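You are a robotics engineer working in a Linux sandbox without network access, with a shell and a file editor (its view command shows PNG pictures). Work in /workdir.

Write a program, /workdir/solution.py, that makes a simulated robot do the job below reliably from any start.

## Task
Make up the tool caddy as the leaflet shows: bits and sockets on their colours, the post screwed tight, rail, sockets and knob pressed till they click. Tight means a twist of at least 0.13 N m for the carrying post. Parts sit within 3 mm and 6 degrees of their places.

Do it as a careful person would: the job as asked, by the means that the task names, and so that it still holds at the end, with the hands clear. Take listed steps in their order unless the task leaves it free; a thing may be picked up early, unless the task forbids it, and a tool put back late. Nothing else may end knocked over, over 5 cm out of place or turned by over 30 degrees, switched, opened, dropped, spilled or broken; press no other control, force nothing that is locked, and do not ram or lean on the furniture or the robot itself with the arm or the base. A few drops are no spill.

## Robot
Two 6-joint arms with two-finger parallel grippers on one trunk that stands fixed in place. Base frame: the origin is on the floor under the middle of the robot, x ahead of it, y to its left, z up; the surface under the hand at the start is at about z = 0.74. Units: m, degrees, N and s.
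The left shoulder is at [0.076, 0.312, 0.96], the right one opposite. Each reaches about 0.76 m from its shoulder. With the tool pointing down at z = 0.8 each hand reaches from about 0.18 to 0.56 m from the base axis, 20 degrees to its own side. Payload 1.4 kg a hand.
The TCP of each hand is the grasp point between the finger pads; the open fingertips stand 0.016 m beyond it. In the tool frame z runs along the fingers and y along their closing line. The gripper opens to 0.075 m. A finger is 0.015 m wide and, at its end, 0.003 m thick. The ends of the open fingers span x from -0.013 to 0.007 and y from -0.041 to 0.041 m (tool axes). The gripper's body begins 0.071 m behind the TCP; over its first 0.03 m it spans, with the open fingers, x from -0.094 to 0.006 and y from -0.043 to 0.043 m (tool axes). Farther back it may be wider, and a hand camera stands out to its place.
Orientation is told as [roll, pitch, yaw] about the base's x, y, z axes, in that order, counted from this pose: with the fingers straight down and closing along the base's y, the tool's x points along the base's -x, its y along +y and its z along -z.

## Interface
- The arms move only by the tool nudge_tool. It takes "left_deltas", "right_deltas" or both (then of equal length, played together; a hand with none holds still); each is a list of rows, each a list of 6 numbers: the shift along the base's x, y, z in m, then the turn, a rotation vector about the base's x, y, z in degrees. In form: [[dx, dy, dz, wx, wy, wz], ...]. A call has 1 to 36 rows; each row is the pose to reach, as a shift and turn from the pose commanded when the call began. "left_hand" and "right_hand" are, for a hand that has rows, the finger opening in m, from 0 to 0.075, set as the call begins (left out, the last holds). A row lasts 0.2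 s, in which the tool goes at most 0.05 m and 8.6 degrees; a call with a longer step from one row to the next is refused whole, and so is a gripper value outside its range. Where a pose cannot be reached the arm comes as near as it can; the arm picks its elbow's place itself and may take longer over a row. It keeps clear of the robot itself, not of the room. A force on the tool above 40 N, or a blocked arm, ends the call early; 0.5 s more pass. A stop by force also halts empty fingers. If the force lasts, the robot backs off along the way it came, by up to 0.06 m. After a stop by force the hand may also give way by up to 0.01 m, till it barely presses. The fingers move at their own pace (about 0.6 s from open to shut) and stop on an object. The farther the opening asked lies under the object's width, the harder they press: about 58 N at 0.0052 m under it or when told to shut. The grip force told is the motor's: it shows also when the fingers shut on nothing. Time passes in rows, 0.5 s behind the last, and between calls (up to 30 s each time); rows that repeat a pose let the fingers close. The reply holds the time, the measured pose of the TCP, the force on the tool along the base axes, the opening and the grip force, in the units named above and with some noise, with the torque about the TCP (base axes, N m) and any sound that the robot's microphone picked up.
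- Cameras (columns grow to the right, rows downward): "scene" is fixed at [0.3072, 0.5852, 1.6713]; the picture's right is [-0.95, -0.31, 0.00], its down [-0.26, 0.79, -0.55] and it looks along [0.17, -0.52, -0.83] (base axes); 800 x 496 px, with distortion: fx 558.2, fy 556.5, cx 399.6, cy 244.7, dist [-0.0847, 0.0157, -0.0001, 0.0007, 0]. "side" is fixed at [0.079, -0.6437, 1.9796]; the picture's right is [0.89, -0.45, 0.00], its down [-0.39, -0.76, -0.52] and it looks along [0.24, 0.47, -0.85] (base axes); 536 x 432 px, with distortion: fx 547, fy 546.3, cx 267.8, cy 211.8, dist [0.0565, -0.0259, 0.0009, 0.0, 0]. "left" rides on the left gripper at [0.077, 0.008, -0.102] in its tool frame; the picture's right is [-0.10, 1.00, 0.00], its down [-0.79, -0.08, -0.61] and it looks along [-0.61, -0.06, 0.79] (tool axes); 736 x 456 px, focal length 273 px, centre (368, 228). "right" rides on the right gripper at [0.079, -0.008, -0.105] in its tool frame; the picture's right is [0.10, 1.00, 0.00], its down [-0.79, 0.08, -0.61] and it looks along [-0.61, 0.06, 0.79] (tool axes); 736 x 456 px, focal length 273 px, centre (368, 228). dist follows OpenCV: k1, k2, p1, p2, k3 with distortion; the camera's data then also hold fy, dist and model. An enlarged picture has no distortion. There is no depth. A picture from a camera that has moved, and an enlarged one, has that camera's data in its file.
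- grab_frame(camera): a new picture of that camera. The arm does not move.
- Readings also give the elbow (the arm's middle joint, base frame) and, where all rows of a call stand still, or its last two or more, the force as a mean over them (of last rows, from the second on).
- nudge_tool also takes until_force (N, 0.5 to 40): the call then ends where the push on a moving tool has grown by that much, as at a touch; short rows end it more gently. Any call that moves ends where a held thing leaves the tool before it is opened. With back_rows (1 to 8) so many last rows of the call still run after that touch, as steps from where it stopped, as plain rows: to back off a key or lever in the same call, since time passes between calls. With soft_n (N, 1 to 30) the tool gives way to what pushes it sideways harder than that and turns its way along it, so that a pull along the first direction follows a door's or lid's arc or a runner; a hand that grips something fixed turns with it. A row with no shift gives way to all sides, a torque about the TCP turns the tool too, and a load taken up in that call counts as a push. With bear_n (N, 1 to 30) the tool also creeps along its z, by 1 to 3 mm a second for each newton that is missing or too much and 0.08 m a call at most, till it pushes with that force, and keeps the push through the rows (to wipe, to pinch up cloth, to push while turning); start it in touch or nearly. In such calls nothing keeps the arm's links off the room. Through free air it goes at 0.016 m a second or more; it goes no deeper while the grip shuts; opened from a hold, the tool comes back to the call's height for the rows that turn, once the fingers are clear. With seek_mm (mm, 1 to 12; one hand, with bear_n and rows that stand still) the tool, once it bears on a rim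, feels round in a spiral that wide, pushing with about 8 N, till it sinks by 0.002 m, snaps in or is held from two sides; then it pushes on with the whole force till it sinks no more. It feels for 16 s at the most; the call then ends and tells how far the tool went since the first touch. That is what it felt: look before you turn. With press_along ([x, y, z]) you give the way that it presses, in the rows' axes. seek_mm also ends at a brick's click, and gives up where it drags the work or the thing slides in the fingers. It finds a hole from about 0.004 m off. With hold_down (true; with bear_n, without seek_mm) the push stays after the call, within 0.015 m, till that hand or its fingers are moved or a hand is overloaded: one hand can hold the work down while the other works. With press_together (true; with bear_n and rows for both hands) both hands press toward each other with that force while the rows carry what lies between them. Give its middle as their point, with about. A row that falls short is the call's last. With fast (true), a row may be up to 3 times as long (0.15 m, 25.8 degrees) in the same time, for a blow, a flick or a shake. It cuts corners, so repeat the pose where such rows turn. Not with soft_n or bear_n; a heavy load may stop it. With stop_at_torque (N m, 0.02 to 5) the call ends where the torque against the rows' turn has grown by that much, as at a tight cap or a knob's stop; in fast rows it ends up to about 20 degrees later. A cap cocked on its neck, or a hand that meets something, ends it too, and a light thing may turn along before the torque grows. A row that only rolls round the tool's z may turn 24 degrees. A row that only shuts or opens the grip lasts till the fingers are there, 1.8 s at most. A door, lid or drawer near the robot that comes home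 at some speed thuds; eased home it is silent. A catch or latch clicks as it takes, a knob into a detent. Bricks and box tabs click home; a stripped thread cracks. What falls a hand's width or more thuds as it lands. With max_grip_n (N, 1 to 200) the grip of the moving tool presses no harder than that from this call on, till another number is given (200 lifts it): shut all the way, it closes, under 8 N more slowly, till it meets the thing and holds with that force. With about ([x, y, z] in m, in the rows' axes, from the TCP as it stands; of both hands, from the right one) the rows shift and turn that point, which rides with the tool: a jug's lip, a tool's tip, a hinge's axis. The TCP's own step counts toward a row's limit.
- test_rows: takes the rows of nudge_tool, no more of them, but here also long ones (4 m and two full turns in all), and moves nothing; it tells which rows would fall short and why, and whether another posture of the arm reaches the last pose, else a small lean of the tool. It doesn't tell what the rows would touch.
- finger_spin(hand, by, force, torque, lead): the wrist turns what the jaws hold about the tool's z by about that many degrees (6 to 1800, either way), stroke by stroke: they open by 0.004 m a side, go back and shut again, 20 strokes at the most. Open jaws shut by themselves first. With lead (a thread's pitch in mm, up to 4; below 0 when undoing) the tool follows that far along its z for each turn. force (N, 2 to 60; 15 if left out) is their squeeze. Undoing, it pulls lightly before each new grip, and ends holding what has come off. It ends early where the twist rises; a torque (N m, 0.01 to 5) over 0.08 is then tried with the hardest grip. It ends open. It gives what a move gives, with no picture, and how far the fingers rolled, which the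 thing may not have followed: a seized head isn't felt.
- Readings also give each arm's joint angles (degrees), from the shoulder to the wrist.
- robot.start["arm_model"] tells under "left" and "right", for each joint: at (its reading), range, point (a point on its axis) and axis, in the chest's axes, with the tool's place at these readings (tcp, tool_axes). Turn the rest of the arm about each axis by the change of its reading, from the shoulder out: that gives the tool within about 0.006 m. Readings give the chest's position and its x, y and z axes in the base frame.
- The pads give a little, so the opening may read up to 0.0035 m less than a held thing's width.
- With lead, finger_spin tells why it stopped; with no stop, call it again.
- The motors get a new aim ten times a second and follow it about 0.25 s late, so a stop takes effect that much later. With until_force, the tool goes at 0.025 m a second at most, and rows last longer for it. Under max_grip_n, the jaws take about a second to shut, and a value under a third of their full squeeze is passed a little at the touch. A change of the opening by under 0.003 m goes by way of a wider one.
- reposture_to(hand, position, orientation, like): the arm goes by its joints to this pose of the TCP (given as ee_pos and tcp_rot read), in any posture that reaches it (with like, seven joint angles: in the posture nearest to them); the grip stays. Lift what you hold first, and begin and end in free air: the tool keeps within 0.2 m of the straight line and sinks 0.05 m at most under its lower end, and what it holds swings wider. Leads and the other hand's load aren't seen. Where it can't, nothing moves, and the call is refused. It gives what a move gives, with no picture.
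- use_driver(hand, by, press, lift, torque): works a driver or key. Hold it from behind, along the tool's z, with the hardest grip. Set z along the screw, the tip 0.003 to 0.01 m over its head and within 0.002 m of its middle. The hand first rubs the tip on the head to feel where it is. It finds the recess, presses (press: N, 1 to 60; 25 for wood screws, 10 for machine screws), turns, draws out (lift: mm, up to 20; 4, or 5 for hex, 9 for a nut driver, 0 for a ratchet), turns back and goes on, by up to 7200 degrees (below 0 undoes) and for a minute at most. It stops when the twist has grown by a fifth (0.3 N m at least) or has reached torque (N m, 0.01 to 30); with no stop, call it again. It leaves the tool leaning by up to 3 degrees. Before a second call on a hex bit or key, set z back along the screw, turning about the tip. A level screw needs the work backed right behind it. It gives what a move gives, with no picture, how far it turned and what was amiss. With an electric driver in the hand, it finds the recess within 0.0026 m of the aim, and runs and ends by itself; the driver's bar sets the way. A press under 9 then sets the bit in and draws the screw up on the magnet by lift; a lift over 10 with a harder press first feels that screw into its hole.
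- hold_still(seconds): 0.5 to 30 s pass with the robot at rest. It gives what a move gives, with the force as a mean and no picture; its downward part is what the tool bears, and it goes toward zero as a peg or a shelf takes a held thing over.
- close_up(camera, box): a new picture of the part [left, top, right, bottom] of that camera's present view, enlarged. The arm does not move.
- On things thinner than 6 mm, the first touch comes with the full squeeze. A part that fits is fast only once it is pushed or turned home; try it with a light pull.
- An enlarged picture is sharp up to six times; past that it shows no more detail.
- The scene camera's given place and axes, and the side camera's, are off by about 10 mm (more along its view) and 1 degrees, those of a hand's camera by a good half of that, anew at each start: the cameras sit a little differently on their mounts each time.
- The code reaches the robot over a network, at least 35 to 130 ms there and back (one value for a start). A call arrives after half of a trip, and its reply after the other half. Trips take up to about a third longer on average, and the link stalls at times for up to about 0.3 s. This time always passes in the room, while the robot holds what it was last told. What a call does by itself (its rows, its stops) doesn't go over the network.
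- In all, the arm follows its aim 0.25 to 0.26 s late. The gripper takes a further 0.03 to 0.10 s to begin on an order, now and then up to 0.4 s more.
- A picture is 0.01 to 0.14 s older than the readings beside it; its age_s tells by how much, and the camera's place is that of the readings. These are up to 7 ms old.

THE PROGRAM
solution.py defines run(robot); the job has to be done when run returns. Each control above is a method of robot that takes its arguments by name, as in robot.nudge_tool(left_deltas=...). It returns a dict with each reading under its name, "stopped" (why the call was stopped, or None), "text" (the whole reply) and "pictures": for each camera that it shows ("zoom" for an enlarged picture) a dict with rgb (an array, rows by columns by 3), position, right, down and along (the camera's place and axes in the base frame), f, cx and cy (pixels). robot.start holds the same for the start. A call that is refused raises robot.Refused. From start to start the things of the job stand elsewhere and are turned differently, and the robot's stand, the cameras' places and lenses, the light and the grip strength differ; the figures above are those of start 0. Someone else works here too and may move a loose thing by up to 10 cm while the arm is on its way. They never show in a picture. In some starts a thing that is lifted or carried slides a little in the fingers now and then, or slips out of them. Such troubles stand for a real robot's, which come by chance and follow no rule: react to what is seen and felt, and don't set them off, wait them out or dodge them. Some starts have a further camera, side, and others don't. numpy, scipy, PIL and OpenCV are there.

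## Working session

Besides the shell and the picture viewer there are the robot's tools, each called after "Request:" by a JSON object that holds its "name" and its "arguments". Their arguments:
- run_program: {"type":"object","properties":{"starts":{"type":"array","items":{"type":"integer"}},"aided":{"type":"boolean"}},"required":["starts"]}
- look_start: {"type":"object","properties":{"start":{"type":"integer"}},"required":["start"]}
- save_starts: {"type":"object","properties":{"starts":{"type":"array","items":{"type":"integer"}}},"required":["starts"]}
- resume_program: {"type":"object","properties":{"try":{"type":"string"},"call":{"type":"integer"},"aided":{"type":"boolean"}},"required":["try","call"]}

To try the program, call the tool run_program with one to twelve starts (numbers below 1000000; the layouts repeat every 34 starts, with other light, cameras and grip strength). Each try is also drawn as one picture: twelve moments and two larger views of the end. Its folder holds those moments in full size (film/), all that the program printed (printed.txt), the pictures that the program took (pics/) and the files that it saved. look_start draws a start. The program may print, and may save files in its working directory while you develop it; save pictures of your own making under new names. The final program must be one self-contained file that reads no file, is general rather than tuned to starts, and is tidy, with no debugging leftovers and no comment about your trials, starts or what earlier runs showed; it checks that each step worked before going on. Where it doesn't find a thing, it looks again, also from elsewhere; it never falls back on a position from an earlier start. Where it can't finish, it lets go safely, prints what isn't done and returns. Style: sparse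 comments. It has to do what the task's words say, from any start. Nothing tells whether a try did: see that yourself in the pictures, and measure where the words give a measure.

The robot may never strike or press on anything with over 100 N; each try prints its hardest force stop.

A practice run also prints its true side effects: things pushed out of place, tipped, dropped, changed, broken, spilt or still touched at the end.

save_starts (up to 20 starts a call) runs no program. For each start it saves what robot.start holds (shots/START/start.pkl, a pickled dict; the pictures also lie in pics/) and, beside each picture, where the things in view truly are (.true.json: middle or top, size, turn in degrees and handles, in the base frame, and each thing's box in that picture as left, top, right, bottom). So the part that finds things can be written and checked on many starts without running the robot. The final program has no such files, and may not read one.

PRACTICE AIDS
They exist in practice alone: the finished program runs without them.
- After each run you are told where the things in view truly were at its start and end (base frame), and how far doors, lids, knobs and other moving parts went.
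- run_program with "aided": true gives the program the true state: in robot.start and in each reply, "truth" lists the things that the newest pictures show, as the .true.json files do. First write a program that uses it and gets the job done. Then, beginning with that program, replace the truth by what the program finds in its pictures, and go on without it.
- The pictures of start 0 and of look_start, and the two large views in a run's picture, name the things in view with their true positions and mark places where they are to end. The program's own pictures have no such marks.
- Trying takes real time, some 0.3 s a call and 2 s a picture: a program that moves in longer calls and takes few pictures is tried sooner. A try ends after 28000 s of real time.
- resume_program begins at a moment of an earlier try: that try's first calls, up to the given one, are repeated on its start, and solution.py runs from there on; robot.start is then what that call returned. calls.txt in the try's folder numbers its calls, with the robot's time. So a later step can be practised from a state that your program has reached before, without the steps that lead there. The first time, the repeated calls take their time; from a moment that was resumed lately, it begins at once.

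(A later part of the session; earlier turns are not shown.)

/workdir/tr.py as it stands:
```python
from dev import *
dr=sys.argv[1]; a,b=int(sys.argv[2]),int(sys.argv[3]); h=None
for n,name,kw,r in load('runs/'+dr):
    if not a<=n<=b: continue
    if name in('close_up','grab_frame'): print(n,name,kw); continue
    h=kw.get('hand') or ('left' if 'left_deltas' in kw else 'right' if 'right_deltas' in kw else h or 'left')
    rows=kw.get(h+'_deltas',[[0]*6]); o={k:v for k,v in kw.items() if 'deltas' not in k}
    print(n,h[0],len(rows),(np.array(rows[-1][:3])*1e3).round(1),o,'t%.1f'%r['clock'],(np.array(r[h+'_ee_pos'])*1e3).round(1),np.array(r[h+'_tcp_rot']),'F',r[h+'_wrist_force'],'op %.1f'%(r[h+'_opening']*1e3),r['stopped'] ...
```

```bash
cd /workdir; cat > dl.py <<'E'
import sys,re
# python3 dl.py RUN a b [s]: compact debug log
run,a,b=sys.argv[1],int(sys.argv[2]),int(sys.argv[3]); S=len(sys.argv)>4; o=''
for l in open(f'/workdir/runs/{run}/dbg.txt'):
    w=l.split()
    if not w or not w[0].isdigit() or not a<=int(w[0])<=b or w[1] in('tray','leaflet') : continue
    t=re.sub(r'\[ ','[',' '.join(w[1:])); t=re.sub(r'-?0\.(?=[ \]])','0',t); t=re.sub(r'(\d)\.(?=[ \]])',r'\1',t)
    if w[1]=='settle':
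        if S: o+=' s'+t[7:]
    elif w[1]=='tap': o+=' T'+t[t.index('] [')+2:]
    elif w[1] in('press','turn','found','grip','carrier','base','held'): o+=' | '+(re.sub(r' \[[^\]]*,.*?\]','',t) if w[1]=='press' else t)
    else: o+='\n'+w[0]+' '+t[:110]
print(o)
E
python3 dl.py 022_start3 50 170; python3 dl.py 022_start1 50 370;  python3 dl.py 022_start2 50 480 | cut -c1-420
```

```text
53 sightings [10, 9]
53 sightings [10, 9]
53 sightings [10, 9]
53 block 0.66
53 bits [0.29 0.46 0.41 0.34 0.44 0.38 0.48 0.29] [0.11 0.16 0.11 0.14 0.11 0.13 0.09 0.27] | found holder 0.42 [0.001 -0.003 1 0.611 0.203 0.745] | found rail 0.60 [-0.001 -0.001 1 0.696 -0.135 0.741] | found driver 0.45 [0.005 -0.003 1 0.388 -0.481 0.744] | found level 0.79 [0.008 -0.028 1 0.529 0.38 0.74 ] | found knob 0.54 [0.001 0.001 1 0.638 -0.523 0.744] | found red socket 0.70 [0 -0.001 1 0.564 -0.248 0.744] | found orange socket 0.66 [0 0.001 1 0.511 -0.517 0.743] | found yellow socket 0.57 [0 -0.001 1 0.337 -0.215 0.74 ] | found green socket 0.69 [-0.001 0 1 0.507 -0.177 0.74 ] | found blue socket 0.86 [-0.002 0 1 0.55 -0.352 0.743] | found purple socket 0.74 [0 -0.001 1 0.408 -0.259 0.74 ] | found post 0.68 [-0.002 0.001 1 0.634 -0.316 0.744]
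53 == survey t=71 cpu=27
53 drag [-0.04 0 ] []
53 take base right -0.9 staging tilt 0 [0.498 -0.04 0.74 ] | base 0.86 258 [0.2 -0.4 0.3 -0.4 -0.1 -0.1] | grip 4.1 of 3.0 [0.5 0.6 0.9 -0.1 0.1 0.4] | base 0.85 275 [-1.3 2.1 0.3 -0.4 -0.1 -0.4]
71 == base t=111 cpu=29
71 take level left -3.8 final tilt 35 [0.529 0.38 0.74 ]
74 sight 0.87 [-1.4 -0.9 -1.5 0.3 0.2 -1.5] | grip 15.0 of 16.0 [-0.4 -0.8 1.4 0 -0.1 0 ] | held 0.98 108 [2.3 0 -0.3 -0.6 -0.9 0.3] | base 0.94 343 [0.2 1.1 0.9 0 -0.1 0.2] T[2 0.4 7.3] T[1.1 0.5 7 ] T[-0.3 0.7 6.5] T[-0.1 0.2 6.6] T[-0.6 -1.4 6.5] T[0.9 -1.2 6.5] T[-0.9 -0.5 6.7]
99 TROUBLE level it does not go in | held 0.98 105 [0.1 0.1 0 0 0 0.1] | base 0.94 345 [-0.5 -0.1 0.7 0.1 -0.1 0 ] T[1.4 -1.5 6.4] T[-0.2 -2.6 5.9] T[-1.2 2.1 5.9] T[-2.3 0.1 6.2] T[1.2 0.9 6.6] T[-0.4 2.4 6 ] T[2.2 2 6.1]
112 TROUBLE level it does not go in | held 0.97 108 [-0.1 0 -0.1 0 0.1 -0.1] | base 0.94 349 [0.2 0.5 0.6 0.1 -0.1 0 ] T[1.9 -1.8 6.1] T[0 -2.1 6.9] T[-1.3 -1.3 6.1] T[-1.4 -0.3 6.4] T[0.7 1.3 6.4] T[-1.3 1.8 6.7] T[1.3 -0.4 6.6]
125 TROUBLE level it does not go in | held 0.97 112 [0.1 0.1 0 0 0 0.1] | base 0.94 347 [-0.2 -0.3 0.8 0.1 -0.1 0 ] T[1.3 -1.5 6.3] T[-0.7 -2.7 6.2] T[-2.4 -1.1 5.8] T[2.5 -2 6.2] T[-1.9 -1.6 5.9] T[-2.6 1.2 6.1] T[-1.3 3.4 6.1]
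138 TROUBLE level it does not go in | held 0.96 121 [0.7 -0.3 -0.3 -0.2 0.2 -0.1]
144 set down [2.9 -1.9 -1 ]
147 take level left -3.9 final tilt 35 [0.533 0.378 0.738]
149 sight 0.87 [-1.6 -0.6 -0.6 -0.4 -0.3 -0.8] | grip 15.0 of 16.0 [-0.3 0.3 0.1 0 0 0 ] | held 0.98 107 [0.7 0.1 0.4 -0.3 -0.7 0.4] | base 0.94 344 [0.2 -0.5 0.5 0 -0.1 0 ] T[1.3 -1.2 6.8] T[0.6 -0.7 7.1] T[-1.1 -0.7 7.3] T[0.7 0.3 6.8] T[-0.2 2 7.1] T[-0.5 1.5 6.5]

53 sightings [6, 9]
53 sightings [8, 10]
53 sightings [8, 9]
53 block 0.65
53 bits [0.33 0.55 0.38 0.36 0.48 0.4 0.48 0.38] [0.12 0.16 0.11 0.14 0.12 0.12 0.12 0.31] | found holder 0.77 [-0.005 0.002 1 0.701 0.271 0.737] | found rail 0.58 [0.011 0.004 1 0.51 -0.27 0.745] | found driver 0.66 [0.01 -0.007 1 0.386 -0.396 0.745] | found level 0.94 [0.019 -0.014 1 0.66 -0.014 0.74 ] | found knob 0.59 [-0.001 -0.002 1 0.709 -0.376 0.743] | found red socket 0.61 [0.001 -0.001 1 0.605 -0.114 0.739] | found orange socket 0.77 [0.002 -0.001 1 0.595 -0.077 0.739] | found yellow socket 0.70 [0 0 1 0.665 -0.181 0.739] | found green socket 0.86 [-0.001 0.001 1 0.541 -0.369 0.745] | found blue socket 0.65 [0 0 1 0.654 -0.069 0.739] | found purple socket 0.65 [0 0 1 0.708 -0.311 0.739] | found post 0.62 [-0.004 -0.002 1 0.585 -0.318 0.745]
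53 == survey t=68 cpu=28
53 drag [-0.1 0.03] []
53 take base right -0.5 staging tilt 0 [0.466 -0.081 0.74 ] | base 0.93 325 [-0.2 -0.6 0.4 0.2 0.1 -0.1] | grip 17.7 of 16.0 [0.2 0.1 1 -0.1 0 -0.1] | base 0.93 351 [-1.4 -1.3 1.4 0.2 -0.1 0.2]
69 == base t=108 cpu=29
69 take level left -6.3 final tilt 46 [0.66 -0.014 0.74 ]
72 sight 0.90 [-1.6 -0.3 -0.4 0.5 0.1 -0.4] | grip 15.2 of 16.0 [-1.1 -0.4 0 -0.1 0.2 0 ] | held 0.94 150 [2.2 -0.4 1 -0.3 -0.4 0.1] | base 0.93 335 [-2.1 1.3 1.6 0.2 0 -0.2] T[1.2 -3.2 7.3] T[1 -0.8 2.1] | press 3 [-0.2 -1.3 0.6] | base 0.93 334 [-0.1 -0.4 2 0.2 0 0.1]
94 seated level 0.73 [-0.8 0.6 1.7 0.9 -0.1 0.1]
94 == level t=143 cpu=30
94 take driver right -3.9 staging tilt 1 [0.386 -0.396 0.745]
98 sight 0.62 [0 1.1 -0.1 0 0.2 0.6] | grip 34.3 of 35.0 [0 -0.2 -0.3 0 0.1 0 ] | held first 0.70 | held 0.70 149 [-0.3 0 -4.3 0 1.6 0 ]
110 set down [-0.6 -0.1 42 ]
110 TROUBLE driver something is in the way
136 find base 0.93 [1.7 -1.5 -0.2 0 0 0.2]
136 block 0.65
136 bits [0.4 0.45 0.4 0.32 0.57 0.42 0.47 0.39] [0.12 0.19 0.12 0.12 0.1 0.13 0.12 0.37] | found holder 0.38 [-0.001 -0.001 1 0.7 0.272 0.738] | found rail 0.51 [0.009 0.001 1 0.512 -0.271 0.743] | found knob 0.66 [0.002 0.001 1 0.712 -0.376 0.742] | found red socket 0.70 [0 0.001 1 0.606 -0.115 0.739] | found orange socket 0.71 [0 0 1 0.596 -0.077 0.739] | found yellow socket 0.70 [0 0 1 0.665 -0.181 0.739] | found green socket 0.79 [-0.001 0.001 1 0.543 -0.369 0.744] | found blue socket 0.70 [-0.001 0.001 1 0.655 -0.069 0.739] | found purple socket 0.44 [0 0 1 0.708 -0.312 0.738] | found post 0.60 [0.002 0.002 1 0.587 -0.319 0.743] | held 0.87 155 [-1.1 -0.1 -2.3 0 0.8 0 ]
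142 set down [-0.5 0.4 -0.3]
145 take driver right -3.9 final tilt 8 [0.385 -0.397 0.745]
149 sight 0.57 [0.2 -0.6 -0.1 0 0.1 0.3] | grip 34.6 of 35.0 [0.5 -0.2 0.5 0 0.1 -0.5] | held first 0.74 | held 0.74 146 [-0.2 -0.7 0.5 0 0.3 -0.4] | base 0.94 318 [1.1 0.1 0.5 0.1 0 -0.1] T[0 -0.3 5.9] | press 3 [0 2.2 2.1] | press 6 [-0.3 1.9 1 ] | base 0.94 341 [0.1 0.2 0.8 0.1 0 0.1]
165 seated driver 0.39 [-2.5 -1.1 -1.3 0.2 2.3 -1.4]
165 == driver t=254 cpu=47
165 take post right -4.0 staging tilt 23 [0.587 -0.319 0.743]
169 sight 0.57 [-0.7 1.2 0.2 -0.1 0.1 0 ] | grip 20.7 of 22.6 [0.2 -0.3 0 -0.2 0.1 0.1] | held 0.90 169 [-0.9 -0.3 0.3 -0.4 0.7 0 ]
179 set down [-0.7 -0.1 1.9]
182 take post right -0.8 final tilt 0 [0.239 -0.02 0.74 ]
186 sight 0.12 [-2.1 -9.5 0.4 0 0 0 ]
186 TROUBLE post it is not where it was
247 find base 0.87 [-1.2 -0.3 0 0 0 0 ]
247 block 0.63
247 bits [0.43 0.58 0.45 0.5 0.67 0.54 0.61 0.4 ] [0.14 0.16 0.14 0.14 0.13 0.14 0.14 0.34] | found holder 0.49 [-0.001 -0.002 1 0.699 0.272 0.738] | found rail 0.57 [0.008 -0.004 1 0.511 -0.27 0.743] | found knob 0.03 [0 -0.001 1 0.59 -0.108 0.742] | found red socket 0.54 [-0.001 0 1 0.606 -0.114 0.739] | found orange socket 0.67 [0 0 1 0.596 -0.076 0.739] | found yellow socket 0.61 [0 0.001 1 0.666 -0.18 0.738] | found green socket 0.69 [0 0 1 0.542 -0.369 0.743] | found blue socket 0.66 [-0.001 0.001 1 0.655 -0.068 0.738] | found purple socket 0.14 [0 0 1 0.607 -0.278 0.744] | found post 0.63 [0.003 0.001 1 0.231 -0.01 0.741]
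247 take post right -0.8 final tilt 0 [0.231 -0.01 0.741]
251 sight 0.45 [-2.1 3 0.4 0 0 0 ]
254 TROUBLE post the fingers did not get round it
280 find base 0.95 [0.4 0.4 -0.3 0 0 0.2]
280 block 0.64
280 bits [0.31 0.65 0.51 0.31 0.51 0.59 0.49 0.54] [0.14 0.17 0.14 0.14 0.14 0.14 0.14 0.47] | found holder 0.73 [-0.004 -0.009 1 0.698 0.271 0.738] | found rail 0.45 [0.004 -0.005 1 0.511 -0.27 0.743] | found knob 0.57 [0 -0.001 1 0.713 -0.376 0.74 ] | found red socket 0.56 [-0.001 0 1 0.606 -0.114 0.738] | found orange socket 0.69 [0 0 1 0.597 -0.076 0.739] | found yellow socket 0.62 [0 0 1 0.664 -0.181 0.741] | found green socket 0.73 [0 0.001 1 0.543 -0.369 0.743] | found blue socket 0.63 [-0.001 0 1 0.656 -0.068 0.738] | found purple socket 0.67 [0 0.001 1 0.708 -0.311 0.738] | found post 0.12 [-0.015 -0.997 0.074 0.309 0.07 0.761]
280 take post right -0.8 final tilt 0 [0.229 -0.007 0.741]
284 sight 0.54 [2 -1.1 -0.1 0 0 0 ]
287 TROUBLE post the fingers did not get round it
313 find base 0.96 [0.2 0.5 0.2 0 0 -0.2]
313 block 0.66
313 bits [0.33 0.54 0.49 0.2 0.48 0.47 0.47 0.41] [0.11 0.19 0.11 0.11 0.11 0.14 0.11 0.36] | found holder 0.57 [0 -0.003 1 0.698 0.271 0.739] | found rail 0.60 [0.015 0.006 1 0.512 -0.271 0.742] | found knob 0.53 [0 0 1 0.714 -0.377 0.74 ] | found red socket 0.66 [-0.001 -0.001 1 0.606 -0.113 0.739] | found orange socket 0.63 [0 0 1 0.595 -0.075 0.74 ] | found yellow socket 0.77 [0 0 1 0.666 -0.179 0.739] | found green socket 0.68 [-0.001 0 1 0.543 -0.369 0.743] | found blue socket 0.67 [-0.001 -0.001 1 0.655 -0.067 0.739] | found purple socket 0.76 [-0.001 0 1 0.708 -0.311 0.738] | found post 0.19 [0.042 0.999 -0.023 0.387 0.092 0.752]
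313 take post right -0.8 final tilt 0 [0.231 -0.008 0.741]
317 sight 0.55 [-0.3 -0.4 -0.1 0 0.1 0 ]
320 TROUBLE post the fingers did not get round it
369 find base 0.93 [0.1 -0.8 -0.4 0 0 0 ]
369 block 0.63
369 bits [0.28 0.5 0.55 0.19 0.5 0.48 0.49 0.45] [0.12 0.18 0.11 0.12 0.12 0.14 0.13 0.39] | found holder 0.54 [0.001 -0.005 1 0.699 0.272 0.738] | found rail 0.67 [0.006 -0.014 1 0.511 -0.271 0.743] | found knob 0.72 [0.001 0.001 1 0.715 -0.377 0.739] | found red socket 0.64 [-0.001 -0.001 1 0.606 -0.114 0.739] | found orange socket 0.74 [0 0 1 0.596 -0.076 0.739] | found yellow socket 0.77 [0 0 1 0.665 -0.181 0.74 ] | found green socket 0.68 [0 0.001 1 0.543 -0.369 0.743] | found blue socket 0.71 [-0.001 0 1 0.655 -0.068 0.739] | found purple socket 0.62 [-0.001 0 1 0.705 -0.313 0.741] | found post 0.29 [0.111 -0.988 -0.103 0.325 -0.063 0.778]

53 sightings [8, 7]
53 sightings [10, 11]
53 sightings [10, 11]
53 block 0.60
53 bits [0.4 0.52 0.3 0.41 0.67 0.4 0.37 0.3 ] [0.13 0.13 0.13 0.13 0.09 0.14 0.14 0.3 ] | found holder 0.62 [0.006 0 1 0.531 0.166 0.743] | found rail 0.77 [0.002 0.004 1 0.338 -0.284 0.741] | found driver 0.71 [0.007 -0.007 1 0.401 -0.482 0.746] | found level 0.73 [-0.006 0.021 1 0.687 0.072 0.74 ] | found knob 0.63 [0 0.001 1 0.678 -0.274 0.741] | found red socket 0.70 [0 0 1 0.69 -0.092 0.739] | found orange sock
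53 == survey t=65 cpu=26
53 drag [-0.09 0.01] ['rail', 'orange socket']
53 take rail right -2.6 staging tilt 0 [0.338 -0.284 0.741]
55 sight 0.78 [0.4 -0.5 -0.4 0 0.1 0.1] | grip 22.8 of 24.0 [0.7 -0.1 1.3 -0.3 0.2 -0.2] | held 0.95 173 [-0.3 -0.3 -1 0 0.1 -0.3]
66 set down [-0.2 -0.3 1.1]
69 drag [-0.08 0.01] ['orange socket']
69 take orange socket right -2.8 staging tilt 0 [0.371 -0.09 0.74 ]
73 sight 0.84 [-0.2 0.1 0.2 0 0 0 ] | grip 16.3 of 18.0 [-0.7 0.2 -0.5 0.1 -0.2 0.1] | held 0.90 168 [0.2 -0.4 0.1 0 0.1 0 ]
87 set down [0.1 -0.3 1.8]
90 drag [-0.08 0.01] []
90 take base right -0.7 staging tilt 0 [0.518 -0.119 0.74 ] | base 0.97 298 [-0.5 0 1 -0.3 0.1 0 ] | grip 30.6 of 31.0 [-0.6 0 0.5 0 0.1 0.1] | base 0.97 346 [0.1 0.5 1.3 -0.2 0.1 0.8]
108 == base t=150 cpu=32
108 take level left -11.1 staging tilt 45 [0.687 0.072 0.74 ]
111 sight 0.91 [-0.8 -2.9 -2.7 -0.4 -0.6 0.7] | grip 14.9 of 16.0 [-1.9 0.5 -0.5 0.1 0 0.1] | held 0.96 136 [-0.1 0.7 1 0.2 5.2 0.1]
124 set down [1.7 -4.4 0 ]
127 take level right -1.0 final tilt 8 [0.242 0.016 0.74 ]
130 sight 0.92 [-3.6 -1.7 0.7 -0.1 0.3 -0.8] | grip 14.8 of 16.0 [0 -0.4 0.9 -0.2 0 0.2] | held 0.98 68 [0 -0.4 0.2 -0.1 -0.4 -0.1] | base 0.96 323 [0 0.5 1.5 0 -0.1 0.1] T[0.3 -0.1 -0.4] | press 3 [0.2 0 -1.1] | base 0.97 328 [-0.8 -0.6 1.4 -0.2 0 0 ]
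150 seated level 0.89 [-1.4 0.1 0.3 -0.4 -0.1 0.2]
150 == level t=204 cpu=34
150 take driver right -3.0 final tilt 16 [0.401 -0.482 0.746]
154 sight 0.58 [0.3 0.1 -0.4 0 -0.2 0.4] | grip 34.1 of 35.0 [0.2 0.5 -0.3 -0.1 0.1 -0.1] | held 0.81 156 [-0.7 0.2 -2.1 0 0.7 -0.1] | base 0.98 308 [-0.4 -0.1 1.3 -0.3 0 0.1] T[-1.4 -1.6 -0.5] | press 3 [-1 -1.8 -0.9] | base 0.98 320 [-0.7 -0.2 1.8 -0.2 0 0.1]
172 seated driver 0.65 [1.3 -1.5 0.1 -0.3 1.2 -0.1]
172 == driver t=232 cpu=35
172 take post right -5.2 staging tilt 23 [0.593 -0.372 0.746]
176 sight 0.54 [2.2 -0.1 -0.3 -0.1 0 0 ] | grip 20.3 of 22.6 [0 -0.5 -0.1 -0.1 0.2 0.2] | held 0.87 165 [-0.1 -0.5 -1.6 -0.1 0.3 0 ]
190 set down [0.9 -0.2 0.1]
193 take post right -2.0 final tilt 0 [0.361 -0.44 0.74 ]
197 sight 0.55 [-0.2 -0.7 -0.3 -0.1 0 0 ] | grip 20.7 of 22.6 [-0.5 -0.1 0.3 -0.1 0.1 0 ] | held 0.88 132 [-0.3 0.1 0 0.4 0.3 0 ] | base 0.97 295 [1.6 0.1 0.6 -0.2 0.1 -0.1] T[0.8 1.1 10.9] T[-1.2 -1.3 10.3] T[0.7 -0.8 4 ] | press 3 [0.5 -0.3 3.8]
216 strokes [48 -152] | turn 152 -152 0.05 [-0.7 -0.8 -0.3] | turn 352 -152 -0.01 [-0.1 -0.6 -3.2] | turn 552 -152 0.04 [-0.6 -0.4 -3.6] | turn 752 -152 0.0 [0.1 -0.4 -3.6] | turn 952 -152 0.03 [0.6 0.1 -2.6] | turn 1152 -152 0.04 [0 -0.3 -4.4] | turn 1352 -152 0.07 [0.1 -0.4 -2.6]
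270 stop stopped in row 21 (right hand): the torque grew by the amount asked; the commanded pose is
271 relax [0 0.1 0.2 0 0 0.1] None | turn 1432 -32 0.01 [-0.5 -0.2 -2.6] | turn 1435 -35 0.14 [-0.7 -0.3 -2.9]
273 stop stopped in row 4 (right hand): the torque grew by the amount asked; the commanded pose is
274 relax [-0.1 0.3 0 0 0 0 ] None | turn 1443 -43 -0.03 [-1 0.2 -2.5] | turn 1445 -45 0.17 [-1.2 -0.2 -3 ] | turn 1448 -48 0.4 [-1.3 -0.2 -3 ] | base 0.98 315 [0.3 0.4 1.2 -0.2 0.1 -0.1]
280 seated post 0.77 [0.1 0.4 0.8 0 0.1 0 ]
280 == post t=444 cpu=37
280 take knob right -3.0 final tilt 36 [0.678 -0.274 0.741]
284 sight 0.77 [-1.5 2.6 1.6 0 0 0 ] | grip 35.9 of 38.0 [0.6 -0.4 -0.2 0.2 0.1 0.1] | held first 0.77 | held 0.77 120 [-0.6 -0.3 0.1 0.2 2.6 0 ] | base 0.97 200 [0.1 -1.1 0.5 -0.3 0.3 0.1] | carrier 0.83 185 [-0.4 0.1 0.1 0 0 0 ] T[0 0 5.2] | press 4 [-0.4 0.4 1.4] CLICK | base 0.96 152 [-2 0.5 -0.2 -0.1 0.1 -0.1]
308 seated knob 0.76 [0.8 1 3.2 0.1 0 0 ]
318 find base 1.00 [1.5 0.2 0.3 0 0 0.3]
318 seated knob 0.78 [0.7 0.5 3.2 -0.1 -0.1 0 ]
356 find base 0.95 [0 -0.7 0.9 -0.1 0.1 -0.1]
356 block 0.54
356 bits [0.42 0.49 0.35 0.39 0.6 0.41 0.41 0.41] [0.13 0.15 0.13 0.13 0.09 0.13 0.15 0.31] | found holder 0.57 [0 -0.003 1 0.53 0.166 0.744] | found rail 0.75 [0.001 -0.002 1 0.278 -0.021 0.742] | found knob 0.67 [0.002 0.001 1 0.47 -0.107 0.85 ] | found red socket 0.73 [-0.001 0 1 0.687 -0.092 0.741] | found orange socket 0.80 [0 0 1 0.239 0.099 0.743] | found yellow socket 0.66 [0 0 1 0.732 -0.368 0.741] | found g
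356 take knob right -1.2 final tilt 16 [0.47 -0.107 0.85 ]
360 sight 0.86 [0.7 0.5 -1 0 0 0 ] | grip 36.0 of 38.0 [0.2 -0.1 -0.5 -0.1 -0.3 -0.1] | held 0.88 109 [0.9 -0.3 0.1 0.1 -2.9 0 ] | base 0.15 328 [0.2 4.9 0 0.1 0 0 ] | base 0.19 329 [1.4 8.2 -0.2 0 -0.1 -0.8]
371 TROUBLE knob the base is not where it was
420 find base 0.15 [-3.2 1.2 0 0 0 0 ]
420 TROUBLE knob the base is not to be seen
446 find base 0.18 [-10.2 2.6 0.3 0 0 -1.1]
446 TROUBLE knob the base is not to be seen
471 find base 0.14 [-1.1 -6.7 0 0 0 1 ]
471 TROUBLE knob the base is not to be seen
```

```bash
cd /workdir; ls runs/022_start3/pics | grep png | tr '\n' ' ' | cut -c1-400; echo; grep close_up runs/022_start3/calls.txt | head -30 | awk '{printf "%s ", $1}'; echo; python3 tr.py 022_start1 104 110 | cut -c1-260;  python3 tr.py 022_start1 176 180 | cut -c1-260; python3 tr.py 022_start1 249 254 | cut -c1-260; cat t7.out | grep -c .; grep -o "^[0-9]* \|[a-z]*:[^ ]*NONE" t7.out | tr '\n' ' '
```

```text
000_left.png 000_right.png 000_scene.png 000_side.png 005_zoom.png 007_zoom.png 009_zoom.png 012_zoom.png 014_zoom.png 016_zoom.png 020_zoom.png 022_zoom.png 025_zoom.png 027_zoom.png 029_zoom.png 032_zoom.png 035_zoom.png 037_zoom.png 039_zoom.png 042_zoom.png 044_zoom.png 046_zoom.png 050_zoom.png 053_zoom.png 055_zoom.png 058_zoom.png 060_zoom.png 062_zoom.png 067_zoom.png 086_zoom.png 090_zoom

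4 6 8 10 12 14 17 19 21 23 25 27 29 31 33 35 37 39 42 44 46 48 50 52 55 71 74 84 103 116 
104 r 4 [-0.4  0.  60.1] {} t157.3 [ 435.1 -401.3  816.6] [ 1.8  0.9 -9. ] F [-2.3, 0.4, -1.7] op 34.3 
105 r 20 [-197.4  222.9   -1.4] {} t162.0 [ 238.  -180.6  820.6] [  0.8  -2.  116.2] F [1.6, 0.7, -1.5] op 33.9 
106 r 4 [  0.1   0.3 -38.3] {} t163.0 [ 238.8 -179.   804.6] [  0.3  -2.1 116.3] F [0.2, -0.6, -0.8] op 33.9 
107 close_up {'camera': 'right', 'box': [108, 0, 628, 322]}
108 r 5 [  0.5   0.2 -38.5] {} t164.3 [ 238.8 -179.1  804.6] [  0.3  -2.1 116.3] F [0.4, -0.7, -0.3] op 33.9 
109 r 10 [ -1.4  -0.5 -48.1] {} t165.3 [ 238.7 -179.1  804.6] [  0.3  -2.1 116.3] F [0.4, 0.3, 0.2] op 33.9 
110 r 3 [-0.  0. -7.] {} t166.4 [ 238.7 -179.1  804.6] [  0.4  -2.1 116.3] F [0.9, 0.7, -0.8] op 33.9 
176 r 4 [  0.1   0.4 -41. ] {} t272.9 [236.4  -6.9 923.2] [  4.2 -25.1  53.4] F [-0.4, -0.7, -1.2] op 20.7 
177 close_up {'camera': 'right', 'box': [108, 0, 628, 322]}
178 r 10 [  6.9  -9.4 -98.7] {} t275.7 [242.7 -16.2 824.3] [  3.4 -24.6  56. ] F [0.3, 0.2, 1.4] op 20.7 
179 r 3 [ -2.   -2.9 -10.8] {} t276.9 [242.6 -16.2 822.7] [  3.5 -24.6  56. ] F [0.5, -0.8, 8.4] op 20.7 
180 r 6 [-5.4 12.3 86. ] {} t278.8 [234.9  -8.9 894.3] [  4.8 -25.3  53.4] F [0.9, 2.0, -1.0] op 20.8 
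249 r 10 [-38.3 435.9 -72.8] {'fast': True, 'right_hand': 0.0386} t362.5 [ 391.2 -277.3  992.5] [  6.9 -18.2  86.4] F [-3.8, 0.4, -1.5] op 39.1 
250 r 3 [  0.    0.2 -15. ] {} t363.7 [ 393.2 -277.4  979.8] [  6.6 -18.2  86.5] F [0.3, -1.1, 0.4] op 39.1 
251 close_up {'camera': 'right', 'box': [318, 160, 534, 294]}
252 r 16 [-172.6  150.1 -129.8] {} t367.7 [ 223.7 -127.5  849.3] [ 0.9  0.  56.8] F [1.2, 0.6, -0.4] op 39.1 
253 r 3 [ -3.4   4.  -13. ] {} t368.9 [ 221.3 -123.7  836.1] [ 1.5 -0.8 56.3] F [1.1, 1.4, 0.3] op 39.1 
254 r 2 [-1.  -0.5 -9.6] {} t370.0 [ 219.8 -123.   827.7] [ 1.5 -1.  56.4] F [1.1, 0.0, -0.6] op 39.1 
25
0  1  2  yel:NONE 3  rai:NONE 4  5  ora:NONE 6  7  lev:NONE 8  9  lev:NONE 10  11  yel:NONE 12  13  14  ora:NONE 15  16              
```

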